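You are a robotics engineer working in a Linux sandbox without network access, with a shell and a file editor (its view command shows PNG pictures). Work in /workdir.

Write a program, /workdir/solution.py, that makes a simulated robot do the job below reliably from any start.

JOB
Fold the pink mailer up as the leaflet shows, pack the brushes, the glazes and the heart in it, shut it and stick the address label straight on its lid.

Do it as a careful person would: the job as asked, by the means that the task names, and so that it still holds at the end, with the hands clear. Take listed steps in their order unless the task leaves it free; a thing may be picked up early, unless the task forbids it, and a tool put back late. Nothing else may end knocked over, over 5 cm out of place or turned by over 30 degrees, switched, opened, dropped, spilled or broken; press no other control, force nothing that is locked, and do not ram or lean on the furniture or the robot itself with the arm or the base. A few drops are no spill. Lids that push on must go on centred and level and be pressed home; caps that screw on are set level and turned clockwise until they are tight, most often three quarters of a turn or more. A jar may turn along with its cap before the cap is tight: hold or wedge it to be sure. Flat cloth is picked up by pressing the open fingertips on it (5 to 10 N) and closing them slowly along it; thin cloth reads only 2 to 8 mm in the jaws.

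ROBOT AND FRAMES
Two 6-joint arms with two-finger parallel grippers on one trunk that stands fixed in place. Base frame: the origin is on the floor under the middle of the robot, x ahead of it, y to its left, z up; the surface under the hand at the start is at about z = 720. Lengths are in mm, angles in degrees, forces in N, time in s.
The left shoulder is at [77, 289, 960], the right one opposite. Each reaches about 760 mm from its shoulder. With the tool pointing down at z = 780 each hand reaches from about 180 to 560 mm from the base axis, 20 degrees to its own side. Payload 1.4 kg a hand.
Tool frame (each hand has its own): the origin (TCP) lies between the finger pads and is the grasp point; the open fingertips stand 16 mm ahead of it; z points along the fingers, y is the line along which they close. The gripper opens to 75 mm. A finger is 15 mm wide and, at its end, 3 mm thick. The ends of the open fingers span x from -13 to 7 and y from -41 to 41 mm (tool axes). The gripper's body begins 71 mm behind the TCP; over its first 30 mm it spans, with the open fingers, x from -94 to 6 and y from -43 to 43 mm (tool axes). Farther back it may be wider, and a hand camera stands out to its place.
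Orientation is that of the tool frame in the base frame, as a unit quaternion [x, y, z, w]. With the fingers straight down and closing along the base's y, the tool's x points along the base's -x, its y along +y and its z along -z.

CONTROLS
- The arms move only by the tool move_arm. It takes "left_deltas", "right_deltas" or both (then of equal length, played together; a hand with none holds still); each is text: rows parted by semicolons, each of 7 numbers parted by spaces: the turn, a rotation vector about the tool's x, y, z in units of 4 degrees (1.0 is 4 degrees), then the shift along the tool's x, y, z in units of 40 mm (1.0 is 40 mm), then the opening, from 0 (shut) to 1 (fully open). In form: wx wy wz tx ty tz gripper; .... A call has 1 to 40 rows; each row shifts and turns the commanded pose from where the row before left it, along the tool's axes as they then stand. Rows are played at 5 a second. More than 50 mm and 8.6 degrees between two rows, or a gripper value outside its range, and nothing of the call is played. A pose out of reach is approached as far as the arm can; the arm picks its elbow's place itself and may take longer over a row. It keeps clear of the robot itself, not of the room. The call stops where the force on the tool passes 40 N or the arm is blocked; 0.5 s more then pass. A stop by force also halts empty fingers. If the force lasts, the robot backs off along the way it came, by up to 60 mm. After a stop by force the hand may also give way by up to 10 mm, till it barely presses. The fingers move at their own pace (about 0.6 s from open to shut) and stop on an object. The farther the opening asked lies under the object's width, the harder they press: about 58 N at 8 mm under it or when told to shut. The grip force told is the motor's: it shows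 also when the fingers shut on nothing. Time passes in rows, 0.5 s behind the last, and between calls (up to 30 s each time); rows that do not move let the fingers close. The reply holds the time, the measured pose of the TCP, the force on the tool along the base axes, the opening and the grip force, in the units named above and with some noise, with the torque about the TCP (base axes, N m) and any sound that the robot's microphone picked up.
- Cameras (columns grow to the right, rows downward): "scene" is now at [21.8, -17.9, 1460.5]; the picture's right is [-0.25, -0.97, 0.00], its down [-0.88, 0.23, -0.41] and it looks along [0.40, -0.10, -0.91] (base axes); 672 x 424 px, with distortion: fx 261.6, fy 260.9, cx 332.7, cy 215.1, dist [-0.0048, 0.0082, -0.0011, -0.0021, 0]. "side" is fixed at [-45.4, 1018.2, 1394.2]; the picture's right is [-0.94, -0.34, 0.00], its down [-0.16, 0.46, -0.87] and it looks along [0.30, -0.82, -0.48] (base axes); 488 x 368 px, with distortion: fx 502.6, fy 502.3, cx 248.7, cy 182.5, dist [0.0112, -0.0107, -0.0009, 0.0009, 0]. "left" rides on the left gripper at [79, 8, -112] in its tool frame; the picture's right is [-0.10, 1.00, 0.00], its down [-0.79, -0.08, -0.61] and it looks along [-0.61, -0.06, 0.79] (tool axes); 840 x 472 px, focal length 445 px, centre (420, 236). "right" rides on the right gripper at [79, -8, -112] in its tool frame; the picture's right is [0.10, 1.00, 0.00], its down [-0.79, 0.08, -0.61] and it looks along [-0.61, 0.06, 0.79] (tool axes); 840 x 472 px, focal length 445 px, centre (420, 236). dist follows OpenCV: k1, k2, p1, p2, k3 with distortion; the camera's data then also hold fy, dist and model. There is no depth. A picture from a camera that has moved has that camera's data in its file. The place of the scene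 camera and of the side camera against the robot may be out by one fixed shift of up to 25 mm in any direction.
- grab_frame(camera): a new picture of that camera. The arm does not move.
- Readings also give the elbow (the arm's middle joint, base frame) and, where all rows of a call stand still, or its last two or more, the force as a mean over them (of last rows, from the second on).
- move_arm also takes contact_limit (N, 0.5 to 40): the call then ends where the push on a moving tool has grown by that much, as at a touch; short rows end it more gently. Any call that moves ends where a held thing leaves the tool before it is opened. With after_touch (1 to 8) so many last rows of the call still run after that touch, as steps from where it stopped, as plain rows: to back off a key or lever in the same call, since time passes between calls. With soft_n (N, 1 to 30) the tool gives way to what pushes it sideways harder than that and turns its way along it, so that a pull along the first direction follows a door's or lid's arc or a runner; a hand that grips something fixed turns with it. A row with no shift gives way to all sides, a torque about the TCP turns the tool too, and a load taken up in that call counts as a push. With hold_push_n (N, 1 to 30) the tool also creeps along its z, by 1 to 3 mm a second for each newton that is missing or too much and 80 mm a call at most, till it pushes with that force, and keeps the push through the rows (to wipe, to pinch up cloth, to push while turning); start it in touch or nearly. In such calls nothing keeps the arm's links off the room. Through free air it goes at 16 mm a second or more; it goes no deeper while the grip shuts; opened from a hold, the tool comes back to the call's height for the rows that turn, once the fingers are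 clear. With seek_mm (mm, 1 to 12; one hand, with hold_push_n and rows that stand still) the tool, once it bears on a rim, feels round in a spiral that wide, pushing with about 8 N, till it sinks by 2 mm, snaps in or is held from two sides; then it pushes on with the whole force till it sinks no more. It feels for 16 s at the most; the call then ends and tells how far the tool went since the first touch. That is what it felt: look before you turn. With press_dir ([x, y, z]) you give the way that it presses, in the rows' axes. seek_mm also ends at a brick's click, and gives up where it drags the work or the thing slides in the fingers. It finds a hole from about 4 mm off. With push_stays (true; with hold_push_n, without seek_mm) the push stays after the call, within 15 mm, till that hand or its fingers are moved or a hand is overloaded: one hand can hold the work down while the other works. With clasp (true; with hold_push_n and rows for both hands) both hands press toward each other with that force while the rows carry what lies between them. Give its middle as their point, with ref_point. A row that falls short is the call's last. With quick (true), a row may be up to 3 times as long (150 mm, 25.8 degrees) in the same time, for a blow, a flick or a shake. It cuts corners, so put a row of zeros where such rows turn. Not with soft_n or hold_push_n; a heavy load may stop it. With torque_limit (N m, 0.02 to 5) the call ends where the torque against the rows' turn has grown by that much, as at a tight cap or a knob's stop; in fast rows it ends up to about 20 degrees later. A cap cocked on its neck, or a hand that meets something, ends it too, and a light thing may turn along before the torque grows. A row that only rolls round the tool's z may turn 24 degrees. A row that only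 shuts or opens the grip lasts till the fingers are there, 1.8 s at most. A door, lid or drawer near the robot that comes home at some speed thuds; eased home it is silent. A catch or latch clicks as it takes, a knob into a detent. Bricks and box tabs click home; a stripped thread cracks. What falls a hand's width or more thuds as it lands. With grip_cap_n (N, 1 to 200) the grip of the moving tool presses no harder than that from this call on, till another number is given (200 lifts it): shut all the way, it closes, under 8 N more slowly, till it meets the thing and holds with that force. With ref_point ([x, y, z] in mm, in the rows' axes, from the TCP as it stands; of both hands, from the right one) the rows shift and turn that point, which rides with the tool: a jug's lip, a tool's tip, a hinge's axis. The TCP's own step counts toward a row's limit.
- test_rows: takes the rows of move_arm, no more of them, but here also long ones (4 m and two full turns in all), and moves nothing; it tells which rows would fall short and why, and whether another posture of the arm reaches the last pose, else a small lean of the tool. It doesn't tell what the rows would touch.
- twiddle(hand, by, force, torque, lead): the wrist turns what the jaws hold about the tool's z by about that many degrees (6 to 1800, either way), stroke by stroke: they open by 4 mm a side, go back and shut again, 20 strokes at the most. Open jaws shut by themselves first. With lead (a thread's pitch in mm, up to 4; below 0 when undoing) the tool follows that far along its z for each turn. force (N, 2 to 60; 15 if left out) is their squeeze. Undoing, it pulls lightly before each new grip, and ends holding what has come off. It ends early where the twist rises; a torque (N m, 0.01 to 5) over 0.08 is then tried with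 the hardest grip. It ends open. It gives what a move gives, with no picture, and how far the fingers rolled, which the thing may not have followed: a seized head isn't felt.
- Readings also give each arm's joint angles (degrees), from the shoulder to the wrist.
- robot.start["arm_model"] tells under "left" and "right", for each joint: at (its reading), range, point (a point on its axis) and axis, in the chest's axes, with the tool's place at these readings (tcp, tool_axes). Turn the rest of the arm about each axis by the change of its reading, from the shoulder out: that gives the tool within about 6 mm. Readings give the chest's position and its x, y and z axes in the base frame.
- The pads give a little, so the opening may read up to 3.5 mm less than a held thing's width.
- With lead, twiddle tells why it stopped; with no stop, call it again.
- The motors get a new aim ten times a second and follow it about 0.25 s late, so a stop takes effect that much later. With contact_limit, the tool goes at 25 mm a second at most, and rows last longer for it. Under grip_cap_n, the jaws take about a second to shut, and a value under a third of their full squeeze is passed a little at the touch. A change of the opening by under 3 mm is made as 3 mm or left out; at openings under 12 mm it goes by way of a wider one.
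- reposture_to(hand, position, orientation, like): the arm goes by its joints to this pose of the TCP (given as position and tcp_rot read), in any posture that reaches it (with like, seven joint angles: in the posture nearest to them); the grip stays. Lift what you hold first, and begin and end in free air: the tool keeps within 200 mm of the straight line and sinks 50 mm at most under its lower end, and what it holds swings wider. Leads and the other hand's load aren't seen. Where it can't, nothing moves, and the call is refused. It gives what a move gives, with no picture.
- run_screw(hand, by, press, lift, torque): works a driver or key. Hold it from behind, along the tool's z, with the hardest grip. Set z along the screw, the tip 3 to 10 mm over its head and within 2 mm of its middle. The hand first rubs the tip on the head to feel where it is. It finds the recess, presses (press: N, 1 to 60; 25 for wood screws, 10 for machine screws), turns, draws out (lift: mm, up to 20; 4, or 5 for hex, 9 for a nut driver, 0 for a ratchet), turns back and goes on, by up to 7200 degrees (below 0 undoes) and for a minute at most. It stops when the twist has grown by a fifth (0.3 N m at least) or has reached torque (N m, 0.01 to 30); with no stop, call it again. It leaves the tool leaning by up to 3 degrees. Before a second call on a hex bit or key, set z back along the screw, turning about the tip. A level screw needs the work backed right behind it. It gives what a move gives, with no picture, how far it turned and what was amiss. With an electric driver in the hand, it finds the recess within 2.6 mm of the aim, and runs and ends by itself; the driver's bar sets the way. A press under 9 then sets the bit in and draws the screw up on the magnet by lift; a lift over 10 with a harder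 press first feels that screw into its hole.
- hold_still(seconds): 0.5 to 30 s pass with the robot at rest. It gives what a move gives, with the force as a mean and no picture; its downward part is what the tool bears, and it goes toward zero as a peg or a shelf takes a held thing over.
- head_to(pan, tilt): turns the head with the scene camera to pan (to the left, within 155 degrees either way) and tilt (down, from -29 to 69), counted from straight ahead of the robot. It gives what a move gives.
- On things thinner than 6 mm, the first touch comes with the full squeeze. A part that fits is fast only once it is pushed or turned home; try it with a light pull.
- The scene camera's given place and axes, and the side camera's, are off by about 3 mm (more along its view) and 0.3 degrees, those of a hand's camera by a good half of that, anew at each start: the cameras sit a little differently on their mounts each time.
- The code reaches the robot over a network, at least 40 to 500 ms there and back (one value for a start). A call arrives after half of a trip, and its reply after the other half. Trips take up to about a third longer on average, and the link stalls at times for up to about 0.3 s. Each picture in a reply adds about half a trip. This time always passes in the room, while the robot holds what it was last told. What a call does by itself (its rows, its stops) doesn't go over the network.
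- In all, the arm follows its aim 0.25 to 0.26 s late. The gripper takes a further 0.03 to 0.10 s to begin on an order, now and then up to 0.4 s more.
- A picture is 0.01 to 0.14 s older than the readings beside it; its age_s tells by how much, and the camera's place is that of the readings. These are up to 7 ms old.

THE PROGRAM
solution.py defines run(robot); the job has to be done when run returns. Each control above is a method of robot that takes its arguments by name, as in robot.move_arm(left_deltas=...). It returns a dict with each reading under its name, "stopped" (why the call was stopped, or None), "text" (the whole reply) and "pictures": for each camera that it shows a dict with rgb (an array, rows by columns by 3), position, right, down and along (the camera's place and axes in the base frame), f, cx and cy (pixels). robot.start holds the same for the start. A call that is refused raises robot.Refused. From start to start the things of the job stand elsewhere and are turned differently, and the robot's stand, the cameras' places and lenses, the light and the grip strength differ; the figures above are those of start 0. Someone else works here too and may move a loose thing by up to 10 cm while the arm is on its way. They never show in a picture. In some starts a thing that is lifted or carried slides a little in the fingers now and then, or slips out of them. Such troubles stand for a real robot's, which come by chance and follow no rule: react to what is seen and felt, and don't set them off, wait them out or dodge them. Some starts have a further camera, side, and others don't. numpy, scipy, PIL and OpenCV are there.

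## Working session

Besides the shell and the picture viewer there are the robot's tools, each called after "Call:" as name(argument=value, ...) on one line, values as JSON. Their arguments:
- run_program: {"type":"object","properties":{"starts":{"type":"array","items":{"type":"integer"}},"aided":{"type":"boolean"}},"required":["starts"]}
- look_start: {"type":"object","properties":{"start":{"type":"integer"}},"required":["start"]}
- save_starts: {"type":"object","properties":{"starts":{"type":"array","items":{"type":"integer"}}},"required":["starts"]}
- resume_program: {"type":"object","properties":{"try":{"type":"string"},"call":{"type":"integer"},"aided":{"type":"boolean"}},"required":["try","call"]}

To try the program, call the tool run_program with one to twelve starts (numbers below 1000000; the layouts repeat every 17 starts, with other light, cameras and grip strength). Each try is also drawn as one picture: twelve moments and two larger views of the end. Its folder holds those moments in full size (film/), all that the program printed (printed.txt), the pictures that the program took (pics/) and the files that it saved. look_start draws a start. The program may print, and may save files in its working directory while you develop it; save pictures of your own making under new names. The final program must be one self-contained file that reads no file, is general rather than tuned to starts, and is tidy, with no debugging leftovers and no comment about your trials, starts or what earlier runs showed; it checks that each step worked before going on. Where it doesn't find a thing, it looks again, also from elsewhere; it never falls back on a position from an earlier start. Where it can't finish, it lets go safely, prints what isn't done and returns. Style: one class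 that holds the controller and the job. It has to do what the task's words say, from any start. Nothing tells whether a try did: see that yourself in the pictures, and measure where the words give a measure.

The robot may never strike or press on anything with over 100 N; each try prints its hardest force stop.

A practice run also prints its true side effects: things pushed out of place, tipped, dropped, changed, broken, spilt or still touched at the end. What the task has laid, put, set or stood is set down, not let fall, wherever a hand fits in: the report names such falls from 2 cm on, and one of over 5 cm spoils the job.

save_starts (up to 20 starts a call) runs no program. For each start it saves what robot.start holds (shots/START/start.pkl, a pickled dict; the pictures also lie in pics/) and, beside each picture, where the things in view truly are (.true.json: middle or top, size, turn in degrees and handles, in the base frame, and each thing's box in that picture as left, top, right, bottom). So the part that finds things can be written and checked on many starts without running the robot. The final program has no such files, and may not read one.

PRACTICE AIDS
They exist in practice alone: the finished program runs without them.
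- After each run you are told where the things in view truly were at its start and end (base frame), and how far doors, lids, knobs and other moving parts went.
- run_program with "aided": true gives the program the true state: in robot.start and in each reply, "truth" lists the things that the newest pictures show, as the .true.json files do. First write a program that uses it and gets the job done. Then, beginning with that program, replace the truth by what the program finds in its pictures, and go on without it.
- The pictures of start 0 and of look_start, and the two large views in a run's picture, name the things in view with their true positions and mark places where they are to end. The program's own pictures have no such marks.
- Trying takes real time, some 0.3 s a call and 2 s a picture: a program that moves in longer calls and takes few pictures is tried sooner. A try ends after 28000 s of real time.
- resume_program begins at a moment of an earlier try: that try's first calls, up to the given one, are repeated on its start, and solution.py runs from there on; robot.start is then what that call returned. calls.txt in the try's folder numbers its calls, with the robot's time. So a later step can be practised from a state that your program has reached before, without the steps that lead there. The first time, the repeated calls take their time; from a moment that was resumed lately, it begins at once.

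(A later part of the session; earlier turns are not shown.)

```bash
cd /workdir && cat dev/c3_move.py dev/c4_plan.py
```

```text
    # ------------------------------------------------------------ motion

    def resync(self, hand):
        """Takes the place where the arm stands as its aim."""
        arm = self.arms[hand]
        arm.command, arm.goal, arm.aim = arm.read, self.tool(hand), arm.q.copy()
        arm.trim, arm.drag, arm.push, arm.bearing = np.zeros(6), np.zeros(6), np.zeros(3), np.array([1.5, 0, TIP])

    def realign(self, hand):
        """In free air a hand stands where it is told to: if it does not, a stop has shifted the commanded pose."""
        arm = self.arms[hand]
        if np.linalg.norm(apply(self.chain(hand, arm.aim)[0], [0, 0, TIP]) - apply(arm.read, [0, 0, TIP])) > 9:
            self.note('realign', hand, self.miss(hand))
            arm.command, arm.aim, arm.trim = self.chain(hand, arm.q + arm.drag * FRICTION)[0], arm.q, np.zeros(6)
            self.drive({hand: [self.joints_for(hand, arm.goal)[0]]}, pushes={hand: np.zeros(3)})

    def command_for(self, hand, q, push):
        """The pose to command so that the joints come to q and the fingertips push with a force."""
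        arm = self.arms[hand]
        arm.drag = np.clip(arm.drag + (q - arm.aim) * 4, -1, 1)
        arm.aim, arm.push = q, push
        T, points, axes = self.chain(hand, q)
        torque = (np.cross(apply(T, arm.bearing) - points, push) * axes).sum(1) / 1000
        return self.chain(hand, q + arm.trim + arm.drag * FRICTION + np.degrees(torque / STIFFNESS))[0]

    def drive(self, aims, grips=None, pushes=None, ramp=False, **options):
        """Leads the arms through lists of joint angles; all begin and end together."""
        count = max(max(len(qs), int(np.linalg.norm((pushes or {}).get(hand, 0) - self.arms[hand].push) / 3.5) * (hand in (pushes or {})))
                    for hand, qs in aims.items())
        commands, openings = {}, {}
        for hand, qs in aims.items():
            arm = self.arms[hand]
            qs = np.array([arm.aim, *qs])
            qs = np.array([np.interp(np.linspace(0, 1, count + 1), np.linspace(0, 1, len(qs)), q) for q in qs.T]).T
            push = np.linspace(arm.push, (pushes or {}).get(hand, arm.push), count + 1)
            commands[hand] = [self.command_for(hand, q, force) for q, force in zip(qs[1:], push[1:])]
            grip = (grips or {}).get(hand, arm.grip)
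            openings[hand], arm.grip = np.linspace(arm.grip if ramp else grip, grip, count + 1)[1:], grip
        rows = {hand: [] for hand in aims}
        for k in range(count):
            parts = max(len(between(self.arms[hand].command, commands[hand][k], 45, 8)) for hand in aims)
            for hand in aims:
                arm = self.arms[hand]
                for part in range(parts, 0, -1):
                    command = blend(arm.command, commands[hand][k], 1 / part)
                    D, arm.command = inverse(arm.command) @ command, command
                    row = (*rotvec(D[:3, :3]) / 4, *D[:3, 3] / 40, openings[hand][k])
                    rows[hand].append(' '.join(f'{v:.5f}' for v in row))
        return all(self.send({hand: r[k:k + 40] for hand, r in rows.items()}, **options)
                   for k in range(0, len(next(iter(rows.values()))), 40))

    def send(self, rows, firm=True, **options):
        self.take(self.robot.move_arm(**{hand + '_deltas': '; '.join(r) for hand, r in rows.items()}, **options))
        if self.reply['stopped'] or 'out of reach' in self.reply['text']:
            for hand in rows:
                self.resync(hand)
            if firm:
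                raise Failed('an arm was stopped: ' + str(self.reply['stopped'] or 'out of reach'))
            return False
        return True

    def play(self, paths, grips=None, pushes=None, step=15.0, swing=4.0, **options):
        """Leads hands straight from pose to pose."""
        aims = {}
        for hand, path in paths.items():
            goals = [self.arms[hand].goal]
            for T in path:
                goals += between(goals[-1], T, step, swing)
            aims[hand], margins = zip(*[self.joints_for(hand, T) for T in goals[1:]])
            if min(margins) < -0.5:
                raise Failed(f'the {hand} arm cannot reach {goals[-1][:3, 3].round()}')
        for hand, path in paths.items():
            self.arms[hand].goal = path[-1]
        return self.drive(aims, grips, pushes, **options)

    def move(self, hand, *path, opening=None, push=None, **options):
        """Moves one hand. Where card that springs out of the jaws cuts the move short, it is taken up again."""
        arm = self.arms[hand]
        path, push = path or [arm.goal], np.array(arm.push if push is None else push, float)
        for _ in range(4):
            if self.play({hand: path}, None if opening is None else {hand: opening / 75}, {hand: push}, **options):
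                return True
            if 'left the tool' not in self.reply['text']:
                break
            path = path[-1:]
        return False

    def miss(self, hand):
        """How far the fingertips are from their goal, in the mailer's axes."""
        return self.box()[:3, :3].T @ (apply(self.tool(hand), [0, 0, TIP]) - apply(self.arms[hand].goal, [0, 0, TIP]))

    def settle(self, *hands, within=1.0, tries=3):
        """Takes out what friction, sag and light loads leave between the hands and their goals."""
        for _ in range(tries):
            aims = {}
            for hand in hands:
                arm = self.arms[hand]
                if np.linalg.norm(self.miss(hand)) > within:
                    arm.aim = self.joints_for(hand, arm.goal)[0]
                    short = arm.aim - arm.q
                    turned = (np.abs(short) > 0.12) & (short * arm.drag < 0)
                    arm.trim = np.clip(arm.trim + np.where(turned, 0, short), -2.5, 2.5)
                    arm.drag = np.where(turned, np.sign(short), arm.drag)
                    aims[hand] = [arm.aim]
            if not aims:
                return
            self.drive(aims)

    # ------------------------------------------------------------ planning

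    def balls(self, hand, q, opening):
        """Centres and radii of balls that cover a hand and its forearm, and their z in the tool's frame."""
        T, p, axes = self.chain(hand, q)
        shape = np.vstack([hand_shape(opening), self.arms[hand].cargo])
        centres = shape[:, :3] @ np.swapaxes(T[..., :3, :3], -1, -2) + T[..., None, :3, 3]
        motor = p[..., 4, :] - 40 * SIDE[hand] * axes[..., 4, :]
        arm = [p[..., 4, :], motor, *np.linspace(p[..., 3, :], p[..., 2, :], 6)]
        return (np.concatenate([centres, np.stack(arm, -2)], -2), np.r_[shape[:, 3], 36, 34, 42, 38, 38, 40, 44, 50],
                np.r_[shape[:, 2], np.full(len(arm), -200)])

    def true_joints(self, hand, T):
        """The joint angles that an arm without errors would need for true poses, and the margin left."""
        errors = self.x[ERRORS[hand]]
        base, more = self.flaws(hand, errors, np.array([0, -5, -1, -0.5, 0, 0]))
        q, margin = self.solve(hand, inverse(base) @ T)
        limits = self.arms[hand].limits + more[:, None]
        return q, np.minimum(margin + 3, np.minimum(q - limits[:, 0], limits[:, 1] - q).min(-1))

    def occupied(self, hand, poses, opening):
        """Balls (x, y, z, radius) that cover a hand at true poses."""
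        centres, radii, _ = self.balls(hand, self.true_joints(hand, np.array(poses))[0], opening)
        centres = apply(self.flaws(hand, self.x[ERRORS[hand]], np.zeros(6))[0], centres)
        return np.concatenate([np.c_[c, radii] for c in centres])

    def clearance(self, hand, q, opening, folds=None, touch=False, ignore=(), avoid=None):
        """How freely a hand stands at these joint angles: 0 is in touch, 1 and more is ample room.

        With `touch` the fingertips may touch the mailer ('card') or the table too ('all').
        `avoid` holds the balls of the other arm.
        """
        centres, radii, z = self.balls(hand, q, opening)
        centres = apply(self.flaws(hand, self.x[ERRORS[hand]], np.zeros(6))[0], centres)
        wanted = np.clip(2 + 0.11 * (TIP - z), 2 if touch else 5, 14)
        gap = centres[..., 2] - TABLE
        box = (folds or {}).get('box', self.box())
        for name, T in panel_poses({**self.angles(), **(folds or {})}).items():
            if name not in ignore:
                HULLS[name].T = box @ T
                gap = np.minimum(gap, distance(HULLS[name], centres))
        if touch:
            gap[..., z > 5] = 99 if touch == 'all' else centres[..., z > 5, 2] - TABLE
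        for name, solid in {**self.things, 'plate': PLATE}.items():
            if name not in ignore and distance(solid, centres[:, 0]).min() < 550 - 250 * (name in GOODS):
                gap = np.minimum(gap, distance(solid, centres))
        if avoid is None:
            other = OTHER[hand]
            avoid = self.occupied(other, [self.arms[other].goal], self.arms[other].grip * 75)
        near = np.flatnonzero(((avoid[:, :3] + avoid[:, 3:] + 95 > centres.min((0, 1)))
                               & (avoid[:, :3] - avoid[:, 3:] - 95 < centres.max((0, 1)))).all(1))
        for part in np.array_split(near, 1 + len(near) // 100) if len(near) else ():
            apart = cdist(centres.reshape(-1, 3), avoid[part, :3]) - avoid[part, 3]
            gap = np.minimum(gap, apart.min(1).reshape(gap.shape) - 28)
        return ((gap - radii) / wanted).min(-1)

    def choose(self, hand, plan, ranges, stages, merit=None, avoid=None, jumps=None):
        """The values for which a plan's poses are in reach and have the most room.

        `plan` turns values into one pose for each stage. A range is (lowest, preferred, highest).
        A stage holds the arguments of `clearance`. `merit` rates values on the same scale as room.
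        """
        low, liked, high = np.array(ranges, float).T
        span = np.maximum(high - low, 1e-6)
        values = low + span * self.random.random((100 * len(low), len(low)))
        values[0] = liked
        kept = []
        for spread in np.geomspace(0.2, 0.015, 2 * len(low)):
            q, margin = self.true_joints(hand, np.array([plan(*v) for v in values]))
            jump = np.abs(np.diff(q, axis=1))[:, jumps or slice(None)].max((1, 2), initial=0)
            room = np.minimum(margin.min(1) / 8, (100 - jump) / 8)
            if merit:
                room = np.minimum(room, [merit(*v) for v in values])
            worth = np.argsort(-room)[:150]
            room[np.setdiff1d(np.arange(len(room)), worth)] = -99
            for k, stage in enumerate(stages):
                room[worth] = np.minimum(room[worth], self.clearance(hand, q[worth, k], avoid=avoid, **stage))
            score = np.minimum(room, 1 + 0.03 * np.minimum(room, 3)) - 0.8 * (((values - liked) / span) ** 2).sum(1)
            kept = sorted(kept + list(zip(score, room, values.tolist())), reverse=True)[:5]
            values = np.array([v for _, _, v in kept]).repeat(12, 0)
            values = np.clip(values + spread * span * self.random.normal(size=values.shape), low, high)
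        self.chosen(hand, plan, stages, avoid, *kept[0][1:])
        if kept[0][1] < self.least:
            raise Failed(f'there is no room for the {hand} hand')
        self.room = min(self.room, kept[0][1])
        return kept[0][2]

    def go(self, hand, T, opening=None):
        """Takes a hand to a true pose by a way that is clear."""
        arm = self.arms[hand]
        self.realign(hand)
        openings = {arm.grip * 75, arm.grip * 75 if opening is None else opening}
        ends = self.true_joints(hand, np.array([arm.goal, T]))[0]

        def steps(poses):
            qs, margins = self.true_joints(hand, np.array(poses))
            way = [qs[:1]]
            for a, b in zip(qs, qs[1:]):
                way.append(np.linspace(a, b, 2 + int(np.abs((b - a) * [1, 1, 1, 0.6, 0.5, 0.3]).max() / 1.5))[1:])
            return np.concatenate(way), margins[1:-1].min(initial=99)

        def room(qs):
            return np.min([self.clearance(hand, qs, o) for o in openings], 0)

        def routes():
            yield []
            for lift in (40, 90, 160):
                up = pose([0, 0, lift])
                yield from ([up @ T], [up @ arm.goal], [up @ arm.goal, up @ T])
            back = pose([0, 0, -50])
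            for via in ([], [self.rest_pose(hand)]):
                yield from (via + [T @ back], [arm.goal @ back] + via, [arm.goal @ back] + via + [T @ back])
            for _ in range(120):
                a, b = (nudge(np.r_[self.random.normal(0, 45, 3), self.random.normal(0, 8, 3)]) for _ in 'ab')
                up = pose([0, 0, self.random.uniform(0, 120)])
                yield [up @ arm.goal @ a, up @ T @ b]

        enough, best = min(0.9, room(ends).min() - 0.1), (-99, None)
        for via in routes():
            qs, margin = steps([arm.goal, *via, T])
            if margin > 4:
                best = max(best, (room(qs).min(), qs), key=lambda found: found[0])
                if best[0] >= enough:
                    break
        if best[0] < min(0.1, enough):
            raise Failed(f'there is no clear way for the {hand} hand')
        base = self.flaws(hand, self.x[ERRORS[hand]], np.zeros(6))[0]
        goals = base @ self.chain(hand, best[1][2:-1:2])[0]
        arm.goal, arm.trim = T, arm.trim * 0.5
        self.drive({hand: [self.joints_for(hand, G)[0] for G in (*goals, T)]},
                   None if opening is None else {hand: opening / 75})
        self.realign(hand)

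    @staticmethod
    def rest_pose(hand):
        return pose([290, -SIDE[hand] * 470, 985], DOWN)

    def rest(self, *hands):
        for hand in hands:
            if np.abs(difference(self.arms[hand].goal, self.rest_pose(hand))).max() > 20:
                self.go(hand, self.rest_pose(hand))

    def look(self, hand, point, way, far=(120, 160, 280), slack=25):
        """A picture of a point by a hand's camera, taken about along a direction."""
        heading, lean = np.degrees(np.arctan2(way[1], way[0])), np.degrees(np.arctan2(np.hypot(*way[:2]), -way[2]))

        def plan(heading, lean, roll, far):
            return [pose(point, rz(heading) @ tilted(lean, 0, 0) @ rz(roll)) @ pose([0, 0, -far], ry(25)) @ pose([-79, 0, 112])]

        ranges = [heading + np.array([-slack, 0, slack]), lean + np.array([-slack, 0, slack]), (-180, 0, 180), far]
        self.go(hand, plan(*self.choose(hand, plan, ranges, [dict(opening=75)]))[0], 75)
        return self.shot(hand)

    def watch(self, *creases):
        """Finds the mailer anew from the head, and checks creases, each given with its lowest and highest angle."""
        self.loosen(3, 1.5)
        for pan in (0, 15, -15):
            if pan:
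                self.take(self.robot.head_to(pan=pan, tilt=62))
            cam = self.shot('scene')
            for crease in creases:
                self.gauge(cam, *crease)
            if self.track(cam) or (self.search_mailer(cam, 45) and self.track(cam)):
                self.say('watched')
                return cam
        raise Failed('the mailer is not to be seen')

    def survey(self):
        """Finds the blank, measures the errors of both arms against it, and finds the other things."""
        self.play({hand: [self.rest_pose(hand)] for hand in HANDS}, step=40, swing=7)
        self.take(self.robot.head_to(pan=0, tilt=62))
        self.x[BOX] = 400, 0, -90
        self.search_mailer(self.shot('scene'), 180)
        self.loosen(25, 2)
        self.watch()
        for hand in HANDS:
            for swing, lean, roll, back in ((0, 15, 0, 170), (-25, 35, 50, 180), (25, 35, -50, 180), (0, 5, 0, 130)):
                centre = apply(self.box(), [0, 30, 0])
                heading = np.degrees(np.arctan2(*(centre - self.arms[hand].base)[1::-1]))

                def plan(lean, back):
                    return [pose(centre, rz(heading + swing) @ tilted(lean, 0, 0) @ rz(roll)) @ pose([0, 0, -back])]

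                values = self.choose(hand, plan, [(0, lean, 65), (120, back, 300)], [dict(opening=75)])
                self.go(hand, plan(*values)[0], 75)
                if not self.track(self.shot(hand)):
                    self.rest(hand)
                    self.watch()
            self.rest(hand)
        for pan in (0, 20, -20):
            self.take(self.robot.head_to(pan=pan, tilt=62))
            if self.find_things(self.watch()):
                return
        raise Failed('the goods, the label or the leaflet are not to be seen')

    # ------------------------------------------------------------ giving each step a place
    # A step is a generator: it plans, yields, and then acts. So it can be planned for any place of the mailer.

    def rehearse(self, step, place, least):
        """Plans a step as if the mailer stood at a place. Returns the room in it, or -9 if that is under `least`."""
        here, goals = self.x[BOX].copy(), {hand: arm.goal for hand, arm in self.arms.items()}
        motion, self.x[BOX], self.room, self.least = self.box(place) @ inverse(self.box()), place, 9.0, least
        try:
            if self.carrier:
                arm = self.arms[self.carrier]
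                arm.goal = motion @ arm.goal
                if np.abs(place - here).max() > 0:
                    self.choose(self.carrier, lambda _: [arm.goal], [(0, 0, 0)], [dict(opening=CARD, ignore=PANELS)])
            next(step)
            return self.room
        except Failed:
            return -9.0
        finally:
            self.x[BOX], self.least = here, 0.1
            for hand, arm in self.arms.items():
                arm.goal = goals[hand]

    def free_places(self, hands, wish):
        """Places to which the mailer can be slid, each with a hand; the most promising ones come first."""
        liked, scales, spots = WISHES[wish]
        here, poses = self.x[BOX].copy(), panel_poses(self.angles())
        rim = np.concatenate([apply(poses[name], RIMS[name][0][::3]) for name in PANELS])
        solids = [solid for name, solid in self.things.items() if name != 'label']

        def gap(place):
            T = self.box(place)
            return min(apply(T, [(-98, -59, 0), (98, -59, 0)])[:, 0].min() - self.edge + 8,
                       *[distance(solid, apply(T, rim)).min() for solid in solids])

        found = []
        for place in self.random.uniform((320, -260, -140), (500, 120, -45), (5000, 3)):
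            for hand in hands:
                cost = (((place - liked) / scales) ** 2).sum() + (((place - here) / (300, 300, 90)) ** 2).sum()
                points = apply(self.box(place), [(SIDE[hand] * X, Y, 70) for X, Y, _, _ in spots])
                short = np.maximum([spot[2] for spot in spots] - points[:, 0], 0)
                far = np.linalg.norm((points - self.arms[hand].base)[:, :2], axis=1) - [spot[3] for spot in spots]
                tight = 70 - np.min([distance(solid, points) for solid in solids], 0)
                cost += (short ** 2 + np.maximum(far, 0) ** 2 + np.maximum(tight, 0) ** 2).sum() / 15 ** 2
                if wish == 'front':
                    cost += max(self.edge + 12 - apply(self.box(place), [SIDE[hand] * 55, -130, 0])[0], 0) ** 2 / 9
                found.append((cost, hand, place))
        given, narrowest = [], min(gap(here) - 1, 4)
        for _, hand, place in sorted(found, key=lambda entry: entry[0]):
            if (all(hand != h or np.abs((place - p) / (22, 40, 8)).max() > 1 for h, p in given) and gap(place) > 9
                    and all(gap(between) > narrowest for between in np.linspace(here, place, 7)[1:-1])):
                given.append((hand, place))
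                yield hand, place

    def perform(self, make_step, hands, wish, enough=0.65):
        """Does a step with one of these hands, after sliding the mailer to a better place if it is cramped."""
        here, best = self.x[BOX].copy(), SimpleNamespace(room=0.1, step=None)
        elsewhere = self.free_places(hands, wish) if self.handles() else ()
        for k, (hand, place) in enumerate(chain([(hand, here) for hand in hands], islice(elsewhere, 12))):
            step, least = make_step(hand), best.room + 0.1 * (best.step is not None)
            room, drag = self.rehearse(step, place, least), None
            if room > 0 and place is not here:
                drag = next((d for d in (self.drag(place, *handle) for handle in self.handles())
                             if self.rehearse(d, here, 0.4) > 0), None)
            self.note('rehearsed', wish, hand, place, '%.2f' % room, drag is not None)
            if room > 0 and (drag or place is here):
                best = SimpleNamespace(room=room, step=step, hand=hand, place=place, drag=drag)
            if best.room >= enough - 0.04 * max(k - 4, 0):
                break
        if best.step is None:
            raise Failed('there is no place on the table that leaves room for the hands')
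        if best.drag:
            self.planned = self.box()
            next(best.drag, None)
            if np.abs((self.x[BOX] - best.place) / (12, 12, 5)).max() > 1:
                raise Failed('the mailer did not follow')
        self.planned = self.box(best.place)
        next(best.step, None)
        return best.hand

    def shifted(self, path):
        """Planned poses, carried over to where the mailer is now."""
        return [self.box() @ inverse(self.planned) @ T for T in path]

    def approach(self, hand, path, opening):
        """Goes to the first pose of a planned path, and corrects the path by what the hand's camera sees there."""
        self.go(hand, self.shifted(path)[0], opening)
        self.loosen(1, 0.4)
        shift = slice(ERRORS[hand].start + 6, ERRORS[hand].start + 8)
        self.P[shift, shift] += 0.5 * np.eye(2)
        if not self.track(self.shot(hand)):
            raise Failed('the mailer is not where it was')
        return self.shifted(path)
```

```bash
cd /workdir && cat dev/c5_fold.py
```

```text
    # ------------------------------------------------------------ folding

    def crease(self, name, folds=None):
        """The true frame of a crease, as it is fixed in the parent panel."""
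        return self.box() @ panel_poses({**self.angles(), **(folds or {})})[PANELS[name][0]] @ crease_frame(name)

    @staticmethod
    def straddle(grip, inset, roll, opening):
        """The pose with one fingertip on the card, `inset` inside a crease, and the other one out over the panel."""
        R = ry(grip.lean) @ DOWN @ rz(180 * (grip.flip > 0))
        lowest = min(apply(pose(R=R), [(7, 0, TIP), (-4, 0, TIP)]), key=lambda p: p[2])
        foot = [grip.along, -inset, CARD / 2 + 2.5 * np.sin(np.radians(roll))]
        return grip.frame @ pose(foot, rx(roll)) @ pose(np.array([0, opening / 2, 0]) - lowest, R)

    def pry_grip(self, hand, name):
        """Where along a crease, and how tilted, a hand can pry a panel up."""
        corners = apply(inverse(crease_frame(name)), [(*p, 0) for p in PANELS[name][3]])
        width = corners[:, 1].max()
        edge = corners[corners[:, 1] > width - 0.5, 0]
        ends = (edge.min() + 12, edge.max() - 12)
        if name == 'front':
            ends = (25, ends[1]) if hand == 'left' else (ends[0], -25)
        frame = self.crease(name)

        def grip(along, lean, flip, roll):
            return SimpleNamespace(hand=hand, name=name, frame=frame, width=width, along=along, lean=lean, flip=flip, roll=roll)

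        def plan(*values):
            g = grip(*values)
            poses = [self.straddle(g, 5, roll, 75) for roll in (0, g.roll / 2, g.roll)]
            return [pose([0, 0, 65]) @ poses[0], *poses]

        def merit(along, *_):
            return (apply(frame, [along, width + 8, 0])[0] - self.edge) / 8

        own = [name] + [child for child in CREASES if PANELS[child][0] == name]
        ranges = [(ends[0], np.mean(ends), ends[1]), (-40, 0, 40), (-1, 0, 1), (32, 44, 44)]
        return grip(*self.choose(hand, plan, ranges, [dict(opening=75, touch='all', ignore=own)] * 4, merit))

    def finger(self, grip, which):
        """Where the pinning (1) or the working (-1) fingertip is, in the frame of the crease."""
        y = which * (1 if grip.flip > 0 else -1) * self.arms[grip.hand].opening / 2
        return apply(inverse(grip.frame) @ self.tool(grip.hand), [1.5, y, TIP])

    def rock(self, grip, inset, rolls, gap, load=1.0, lift=0.0, **options):
        """Rolls the hand about the pinning fingertip. `gap` is the jaws' width by then."""
        arm = self.arms[grip.hand]
        arm.bearing = np.array([1.5, (1 if grip.flip > 0 else -1) * gap / 2 * load, TIP])
        stages = np.linspace((rolls[0], arm.opening), (rolls[1], gap), 5)[1:]
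        self.move(grip.hand, *[pose([0, 0, lift]) @ self.straddle(grip, inset, *stage) for stage in stages], **options)

    def land(self, grip, inset, roll, gap, force, load):
        """Sets the pinning fingertip down."""
        T = self.straddle(grip, inset, roll, gap)
        self.move(grip.hand, pose([0, 0, 5]) @ T, opening=gap, step=8, grip_cap_n=200)
        self.settle(grip.hand, tries=2)
        self.move(grip.hand, T, step=3)
        self.rock(grip, inset, (roll, roll), gap, load, push=[0, 0, -force])

    def take_off(self, grip, inset):
        self.rock(grip, inset, (grip.roll, grip.roll), 75, opening=75, push=[0, 0, 0])
        self.rock(grip, inset, (grip.roll, 2), 75, lift=7)

    def pry(self, grip):
        """Lifts a panel that lies flat: the working finger feels its way to the edge and takes it along by friction."""
        hand, arm, gap = grip.hand, self.arms[grip.hand], grip.width + 7
        self.land(grip, 2, -2.5, gap, 4, 0)
        self.say('down', hand)
        self.rock(grip, 11, (-2.5, -2.5), gap, 0, push=-2.5 * grip.frame[:3, 1] - [0, 0, 4])
        self.say('swept', hand)
        inset = -self.finger(grip, 1)[1]
        self.rock(grip, inset, (-2.5, -2.5), gap, 0.4, push=[0, 0, -16])
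        self.move(hand, opening=0, grip_cap_n=8)
        self.say('shut', hand)
        grip.frame = grip.frame @ pose([0, self.finger(grip, -1)[1] - grip.width, 0])
        gap, inset = arm.opening, -self.finger(grip, 1)[1]
        self.rock(grip, inset, (-2.5, grip.roll), gap)
        self.say('rolled', hand)
        held = arm.opening > max(gap - 15, 0.7 * grip.width)
        self.take_off(grip, inset)
        self.say('back', hand)
        return held

    def start_fold(self, grip):
        """Breaks a crease with one hand, so that the panel stands off the table."""
        hand, arm = grip.hand, self.arms[grip.hand]
        self.approach(hand, [pose([0, 0, 65]) @ self.straddle(grip, 5, 0, 75)], 75)
        grip.frame = self.crease(grip.name)
        done = any(self.pry(grip) for _ in range(3))
        arm.bearing = np.array([1.5, 0, TIP])
        self.move(hand, pose([0, 0, 60]) @ arm.goal, step=10, grip_cap_n=200)
        self.loosen(3, 1)
        self.expect({grip.name: 15 if done else 4}, 3)
        self.say('pried', hand)
        if not done:
            raise Failed(f'the {grip.name} does not come off the table')

    def lift_inner_wall(self, hand):
        grip = self.pry_grip(hand, hand + ' inner')
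        yield
        self.start_fold(grip)
        self.rest(hand)

    def floor_hold(self, hand, states, avoid, span, force=14, opening=60):
        """Plans how open fingers press the floor down, clear of the panels in these states and of the other hand."""
        def plan(x, y, heading, lean):
            T = self.standing(rz(heading) @ tilted(lean, 0, 0), apply(self.box(), [x, y, CARD]))
            return [pose([0, 0, 30]) @ T] + [T] * len(states)

        s = SIDE[hand]
        ranges = [np.sort(np.multiply(span, s)), (-35, 0, 35), (-150, 50 * s, 150), (-45, 10, 55)]
        stages = [dict(opening=opening, folds=states[0])] + [dict(opening=opening, touch='all', folds=s) for s in states]
        path = plan(*self.choose(hand, plan, ranges, stages, avoid=avoid))
        return SimpleNamespace(hand=hand, path=path[:2], opening=opening, force=force)

    def wall_hold(self, hand, states, avoid):
        """Plans how shut fingertips hold the tray down on top of a side wall, out of the lid's way."""
        s = SIDE[hand]

        def plan(along, lean):
            T = self.box() @ pose([s * 95, along, 65.5], ry(s * lean) @ rz(90) @ DOWN) @ pose([-1.5, s * 1.5, -TIP])
            return [pose([0, 0, 30]) @ T] + [T] * len(states)

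        stages = [dict(opening=0, touch='card')] + [dict(opening=0, touch='card', folds=s, ignore=WALL[hand]) for s in states]
        path = plan(*self.choose(hand, plan, [(-35, -10, 20), (28, 42, 58)], stages, avoid=avoid))
        return SimpleNamespace(hand=hand, path=path[:2], opening=0, force=11)

    def hold(self, holder):
        above, T = self.shifted(holder.path)
        self.go(holder.hand, above, holder.opening)
        if holder.opening == 0:
            self.move(holder.hand, pose([0, 0, 4]) @ T, step=8)
            self.settle(holder.hand)
        self.move(holder.hand, T, step=6)
        self.move(holder.hand, push=[0, 0, -holder.force])
        self.say('holds', holder.hand)

    @staticmethod
    def standing(R, point):
        """The pose in which the lowest corner of the fingertips is on a point."""
        return pose(point - min(apply(pose(R=R), [(7, 0, TIP), (-4, 0, TIP)]), key=lambda p: p[2]), R)

    def let_go(self, hand):
        self.move(hand, push=[0, 0, 0])
        self.move(hand, pose([0, 0, 30]) @ self.arms[hand].goal, step=10)
        self.rest(hand)

    def contact(self, name, state, stretch, depth=16, upper=False):
        """Where a panel can be pushed: under a stretch of its edge, with the fingertips up to `depth` from it."""
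        frame = self.box() @ panel_poses({**self.angles(), **state})[name]
        R = frame[:3, :3] @ crease_frame(name)[:3, :3]
        return SimpleNamespace(name=name, state=state, depth=depth, out=R[:, 1], way=R[:, 2] * (-1 if upper else 1),
                               ends=apply(frame, [(*p, CARD * upper) for p in stretch]))

    @staticmethod
    def touching(contact, share, R):
        """The pose in which the shut fingers, turned by R, touch a panel at a contact."""
        p = (SHUT_TIP - [1.5, 0, TIP]) @ R.T
        out, high = p @ contact.out, p @ contact.way
        edge = [1 - share, share] @ contact.ends
        lag = 14 if contact.way[2] < 0.5 else np.clip(edge[2] - TABLE - 6, 3, 14)
        depth = out[high > lag].min(initial=contact.depth)
        tip = edge - depth * contact.out - high[out <= depth + 1e-6].max(initial=0) * contact.way
        return pose(tip - R @ [1.5, 0, TIP] - np.clip(10 - depth, 0, 5) * contact.out, R), depth

    def push_plan(self, hand, contacts, liked, back=30, ignore=()):
        """The shut fingers push through these contacts and then give way again. `liked` are their first and last tilts."""
        def plan(share, twist, more, *tilts):
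            poses = []
            for contact, part in zip(contacts, np.linspace(0, 1, len(contacts))):
                poses.append(self.touching(contact, share, tilted(*[1 - part, part] @ np.reshape(tilts, (2, 2)), twist + part * more))[0])
            near = pose(7 * contacts[0].out - contacts[0].way) @ poses[0]
            off = pose(-back * contacts[-1].way) @ poses[-1]
            return [near @ pose([0, 0, -35]), near, *poses, off, off @ pose([0, 0, -35])]

        def merit(share, twist, more, *tilts):
            return (self.touching(contacts[0], share, tilted(*tilts[:2], twist))[1] + 2) / 7

        ranges = [(0, 0.5, 1), (-200, 30 * SIDE[hand], 200), (-90, 0, 90)]
        ranges += [(-65, v, 65) for x, y in liked for v in self.box()[:2, :2] @ [x, y]]
        stages = [dict(opening=0, touch='card', folds=c.state, ignore=[c.name, *ignore])
                  for c in (*contacts[:1] * 2, *contacts, *contacts[-1:] * 2)]
        return plan, ranges, stages, merit

    def overfold(self, hand, name):
        """Pries a back ear or the front wall up, and pushes it far over while the other hand holds the floor down."""
        s, begun = SIDE[hand], self.angles()[name]
        if name == 'front':
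            angles, rest, span = (30, 50, 70, 90, 110, 125, 141), 78, (-20, 50, 160)
            stretch, liked = [(20 * s, -121.9), (70 * s, -121.9)], [(-10 * s, 25), (-15 * s, 0)]
        else:
            angles, rest, span = (35, 60, 90, 120, 145, 168), 95, (-20, 50, 70)
            stretch, liked = [(s * 150, 76), (s * 150, 94)], [(-35 * s, 0), (0, 0)]
        grip = self.pry_grip(hand, name) if begun < 9 else None
        states = [{name: angle} for angle in (max(begun, 15), *[a for a in angles if a > begun + 8])]
        plan, ranges, stages, merit = self.push_plan(hand, [self.contact(name, state, stretch) for state in states], liked)
        path = plan(*self.choose(hand, plan, ranges, stages, merit))
        holder = self.floor_hold(OTHER[hand], states[::2], self.occupied(hand, path, 0), span, 20)
        yield
        if grip:
            self.start_fold(grip)
        path = self.approach(hand, path, 0)
        self.hold(holder)
        self.move(hand, path[1], step=6)
        self.settle(hand, tries=1)
        self.say('near', hand)
        for state, T in zip(states, path[2:-2]):
            contact = self.contact(name, state, stretch)
            slope = np.degrees(np.arcsin(np.clip(-T[:3, 2] @ contact.out, -1, 1)))
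            bite = 4.0 * np.clip((70 - slope) / 30, 0, 1) * (state[name] < 70)
            self.move(hand, T, push=contact.way * spring(name, state[name]) / 45 - bite * contact.out, step=8)
            self.say('push %d' % state[name], hand)
        self.move(hand, push=contact.way * 8)
        self.take(self.robot.hold_still(seconds=2))
        self.say('pressed', hand)
        self.move(hand, *path[-2:], push=[0, 0, 0], step=8)
        self.expect({name: rest}, 6)
        self.rest(hand)
        self.let_go(holder.hand)
        self.watch((name, 0, 110))

    def pinch_path(self, hand, name, states, ignore=(), before=None):
        """The poses in which the fingers come down over a panel, take it by its faces and lead it through these states."""
        before = before or {}
        frames = [state.get('box', self.box()) @ panel_poses({**self.angles(), **state})[name] for state in (before, *states)]

        def plan(u, v, angle, flip, askew, tipped):
            pads = pose([u, v, CARD / 2], rz(angle) @ ry(90) @ rz(90 if flip > 0 else -90))
            tool = pose([2, 0, 10 - TIP])
            over = frames[0] @ pads @ nudge([0, 0, 0, tipped, 0, askew]) @ tool
            return [over @ pose([0, 0, -45]), over] + [frame @ pads @ tool for frame in frames[1:]]

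        stages = [dict(opening=PINCH, folds=before)] * 2 + [
            dict(opening=CARD, touch='card', folds=state, ignore=[name, *ignore]) for state in states]
        return plan(*self.choose(hand, plan, [*self.pads(hand, name), (-1, 0, 1), (-40, 0, 40), (-20, 0, 20)], stages))

    @staticmethod
    def pads(hand, name):
        """The ranges of place and direction, in the flat blank, in which the fingers can take a panel."""
        s = SIDE.get(name.split()[0], SIDE[hand])
        across, along, heading = {
            'back ear': ((133, 136, 139), (88, 96, 103), np.multiply((-30, 15, 70), s) + 90 + 90 * s),
            'front ear': ((130, 136, 140), (-108, -104, -100), (40, 90, 140)),
            'front': ((25, 45, 55), (-114, -110, -106), (50, 90, 130)),
            'flap': ((-20, 35, 58), (276, 282, 286), (-125, -90, -55))}[name.split(maxsplit=1)[-1]]
        return np.sort(np.multiply(across, s)), along, np.sort(heading)

    def pinch(self, hand, name, path):
        """Takes a panel between the fingers, from the first pose of a path on."""
        self.move(hand, path[1], step=8)
        self.move(hand, path[2], opening=10, ramp=True, step=4, swing=6)
        self.settle(hand, tries=1)
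        self.move(hand, opening=0)
        self.say('pinched', hand)
        if not 0.6 < self.arms[hand].opening < 6:
            raise Failed(f'the fingers missed the {name}')

    def unpinch(self, hand):
        self.move(hand, opening=24, push=[0, 0, 0], firm=False)
        self.move(hand, self.arms[hand].goal @ pose([0, 0, -45]), step=10, firm=False)

    def swing(self, hand, name, states, rests):
        """Bends a front ear or the flap far round by its faces, and back to about where it will rest."""
        path = self.pinch_path(hand, name, states, ['front'] * ('ear' in name))
        avoid, holder = self.occupied(hand, path, PINCH), None
        if name == 'flap':
            holder = self.wall_hold(OTHER[hand], states[::3], avoid)
        elif not self.carrier:
            holder = self.floor_hold(OTHER[hand], states[::2], avoid, (0, 90, 160))
        yield
        path = self.approach(hand, path, PINCH)
        if holder:
            self.hold(holder)
        self.pinch(hand, name, path)
        for state, T in zip(states[1:], path[3:]):
            self.move(hand, T, step=8, swing=6)
            self.say('swing %d' % state[name], hand)
            if state[name] == max(other[name] for other in states):
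                self.take(self.robot.hold_still(seconds=4))
        self.unpinch(hand)
        self.expect(rests, 5)
        self.rest(hand)
        if holder:
            self.let_go(holder.hand)
        self.watch((name, 0, 110))

    def fold_front_ear(self, hand):
        name, front = hand + ' front ear', self.angles()['front']
        angles = [a for a in (35, 70, 100, 130) if a > self.angles()[name] - 25]
        return self.swing(hand, name, [{name: a, 'front': max(front, 86)} for a in (*angles, 162, 125, 92)], {name: 90})

    def handles(self):
        """The hands, and the standing panels, by which the mailer can be dragged."""
        folds = self.angles()
        if self.carrier:
            return [(self.carrier, None)]
        if max(folds['left outer'], folds['right outer']) > 80:
            return [(hand, 'front') for hand in HANDS if folds['lid'] < 30]
        return [(hand, side + ' back ear') for hand, side in (('right', 'right'), ('left', 'left'), ('right', 'left'), ('left', 'right'))
                if folds[side + ' back ear'] > 70]

    def drag(self, place, hand, name):
        """Slides the mailer to a place by a standing panel or, without one, by what the hand holds already."""
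        arm, start = self.arms[hand], self.box()
        boxes = [blend(start, self.box(place), share) for share in np.linspace(0, 1, 4)]
        if name:
            path = self.pinch_path(hand, name, [{'box': box} for box in boxes])
        else:
            path = [box @ inverse(start) @ arm.goal for box in boxes[:1] * 2 + boxes]
        yield
        push = arm.push
        if name:
            path = self.approach(hand, path, PINCH)
            self.pinch(hand, name, path)
        self.move(hand, push=[0, 0, 0])
        self.move(hand, *path[3:], step=10, swing=3)
        self.settle(hand)
        self.x[BOX] += place - [*start[:2, 3], np.degrees(np.arctan2(start[1, 0], start[0, 0]))]
        self.say('dragged', hand)
        if name:
            self.unpinch(hand)
            self.rest(hand)
        else:
            self.move(hand, push=push)
        self.loosen(4, 2)
        self.watch()

    def raise_back(self, hand):
        """Raises the back wall by one of its ears, in two goes, and then holds the mailer down by that ear."""
        name, begun = hand + ' back ear', self.angles()['back']
        goes = [(begun, 64), (30, 90)] if begun < 22 else [(begun, 90)]
        paths = [self.pinch_path(hand, name, [{'back': a, name: 92} for a in np.linspace(*go, 5)], before={'back': go[0]})
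                 for go in goes]
        holder = self.floor_hold(OTHER[hand], [{}, {'back': 45}, {'back': 90}],
                                 self.occupied(hand, [T for path in paths for T in path], PINCH), (110, 150, 165), 10)
        yield
        for k, path in enumerate(paths):
            path = self.approach(hand, path, PINCH)
            if k == 0:
                self.hold(holder)
            self.pinch(hand, name, path)
            self.move(hand, *path[3:], push=[0, 0, -2], step=6)
            self.say('raised', hand)
            if k < len(paths) - 1:
                self.move(hand, path[5], path[4], step=6)
                self.unpinch(hand)
                self.expect({'back': 30, name: 93}, 4)
        crease = self.crease('back')
        self.move(hand, crease @ pose(R=rx(6)) @ inverse(crease) @ path[-1], push=[0, 0, -12], step=3)
        self.expect({'back': 89, name: 92}, 2)
        self.carrier = hand
        self.say('down', hand)
        self.let_go(holder.hand)
        self.watch(('back', 0, 96))

    def astride(self, hand, along, height, lean, flip=-1):
        """The pose with one finger on each side of a rolled side wall, leaning toward the front."""
        s = SIDE[hand]
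        R = ry(s * lean) @ DOWN @ rz(180 * (s * flip < 0))
        return self.crease(hand + ' outer') @ pose([-s * along, -3.5, height], R) @ pose([-1.5, 0, -TIP])

    def roll_plan(self, hand):
        """One finger curls a side wall over its ears; the other one then backs the outer wall."""
        outer, top, inner = (f'{hand} {part}' for part in ('outer', 'top', 'inner'))
        frame, s, begun = self.crease(outer), SIDE[hand], self.angles()[inner]
        curl = [(0, 0, begun, 45), (20, 8, 22, 45), (42, 16, 26, 45), (65, 16, 32, 44), (84, 18, 38, 42),
                (84, 28, 62, 36), (86, 32, 90, 32), (89, 35, 114, 30), (90, 55, 123, 28)]
        states = [{outer: a, top: b, inner: c} for a, b, c, _ in curl]
        contacts = [self.contact(inner, state, [(229.3 * s, 50 * s), (229.3 * s, -50 * s)]) for state in states]
        spots = [apply(inverse(frame), c.ends.mean(0) - (61 - row[3]) * c.out) for c, row in zip(contacts, curl)]

        def layout(first_along, lean, last_lean, roll, most):
            for k, (_, y, z) in enumerate(spots):
                wall = CARD / 2 + 38 / np.tan(np.radians(max(curl[k][0], 1)))
                tilt = [roll, (2 * roll + most) / 3, (roll + 2 * most) / 3, most, most][k] if k < 5 else min(
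                    most, np.degrees(np.arctan2(max(z - 42, 0), wall - y)))
                gap = (0, 0, 40, 70)[k] if k < 4 else min(75, (wall - y) / np.cos(np.radians(tilt)))
                R = rx(-tilt) @ ry(s * np.interp(k, (0, 5), (lean, last_lean))) @ DOWN @ rz(180 * (s > 0))
                along = -s * np.interp(k, (0, 4), (first_along, 26))
                tip = pose([along, y, z], R) @ pose([-1.5, 0, -TIP])
                if k < 3:
                    tip = inverse(frame) @ self.touching(contacts[k], 0.5 + along / 100, frame[:3, :3] @ R)[0]
                yield frame @ pose(rx(-tilt)[:, 1] * gap / 2) @ tip, gap

        def plan(*values):
            poses = [T for T, _ in layout(*values)]
            near = pose(8 * contacts[0].out) @ poses[0]
            return [near @ pose([0, 0, -35]), near, *poses, self.astride(hand, 28, 10, 47)]

        stages = [dict(opening=gap, touch='card', folds=state, ignore=WALL[hand]) for state, gap in zip(
            [states[0]] * 2 + states, (0, 0, 0, 0, 40, 70, 66, 52, 38, 25, 10))]
        stages.append(dict(opening=13, touch='card', folds=states[-1], ignore=[*WALL[hand], 'front']))
        ranges = [(-10, 20, 30), (-30, 10, 45), (15, 38, 48), (15, 45, 52), (50, 58, 62)]
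        values = self.choose(hand, plan, ranges, stages)
        return plan(*values), [gap for _, gap in layout(*values)], contacts

    def roll(self, hand):
        """Rolls a side wall over its ears till its tabs click. That hand then takes over holding the mailer."""
        path, gaps, contacts = self.roll_plan(hand)
        holder = None if self.carrier else self.wall_hold(OTHER[hand], [{}], self.occupied(hand, path, 50))
        yield
        path = self.approach(hand, path, 0)
        if holder:
            self.hold(holder)
        self.move(hand, path[1], step=6)
        self.settle(hand, tries=1)
        for k, (T, gap, contact) in enumerate(zip(path[2:], gaps, contacts)):
            push = contact.way * (0.5, 1, 1, 0.5, 0.3, 1, 1.5, 1, 0)[k] - contact.out * (2, 1, 0, 0, 0, 0, 0, 0, 0)[k]
            self.move(hand, T, opening=gap * (k < 8), ramp=True, push=push, step=7, firm=False)
            self.say('roll %d' % k, hand)
        self.take(self.robot.hold_still(seconds=0.5))
        self.say('squeezed', hand)
        if not (4 < self.arms[hand].opening < 22 and self.seat(hand)):
            self.expect({hand + ' outer': 20, hand + ' top': 10, hand + ' inner': 45}, 15)
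            raise Failed(f'the tabs of the {hand} wall do not click')
        self.expect({name: 90 for name in WALL[hand]}, 1.5)
        self.expect({'front': 89, 'back': 89}, 1.5)
        self.move(hand, opening=0, push=[0, 0, -12], firm=False)
        self.withdraw(OTHER[hand])
        self.carrier = hand

    def withdraw(self, hand):
        """Takes a hand off whatever it holds or presses, and away."""
        arm = self.arms[hand]
        self.move(hand, opening=min(75, arm.opening + 26), push=[0, 0, 0], firm=False, grip_cap_n=200)
        arm.bearing = np.array([1.5, 0, TIP])
        if arm.goal[2, 3] < TABLE + 200:
            self.move(hand, pose([0, 0, 30]) @ arm.goal @ pose([0, 0, -45]), step=10, firm=False)
        self.carrier = None if self.carrier == hand else self.carrier
        self.rest(hand)

    def seat(self, hand):
        """Slides down over a rolled wall, presses its ridge with the body of the hand and kneads the tabs home."""
        arm, clicks = self.arms[hand], 0
        self.move(hand, opening=15, firm=False)
        self.move(hand, self.astride(hand, 26, 22, 45), push=[0, 0, -6], step=4, swing=2, firm=False)
        self.say('mid', hand)
        self.move(hand, self.astride(hand, 28, 10, 47), step=3, firm=False)
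        self.say('deep', hand)
        arm.bearing = np.array([6, 0, -55.0])
        self.move(hand, push=[0, 0, -18], firm=False)
        self.say('pressed', hand)
        after = 2
        for _ in range(10):
            for opening in (0, 13):
                self.move(hand, opening=opening, firm=False)
                clicks += self.reply['text'].count('click')
                self.say('knead', hand)
            after -= clicks > 0
            if after < 0:
                break
        return clicks > 0
```

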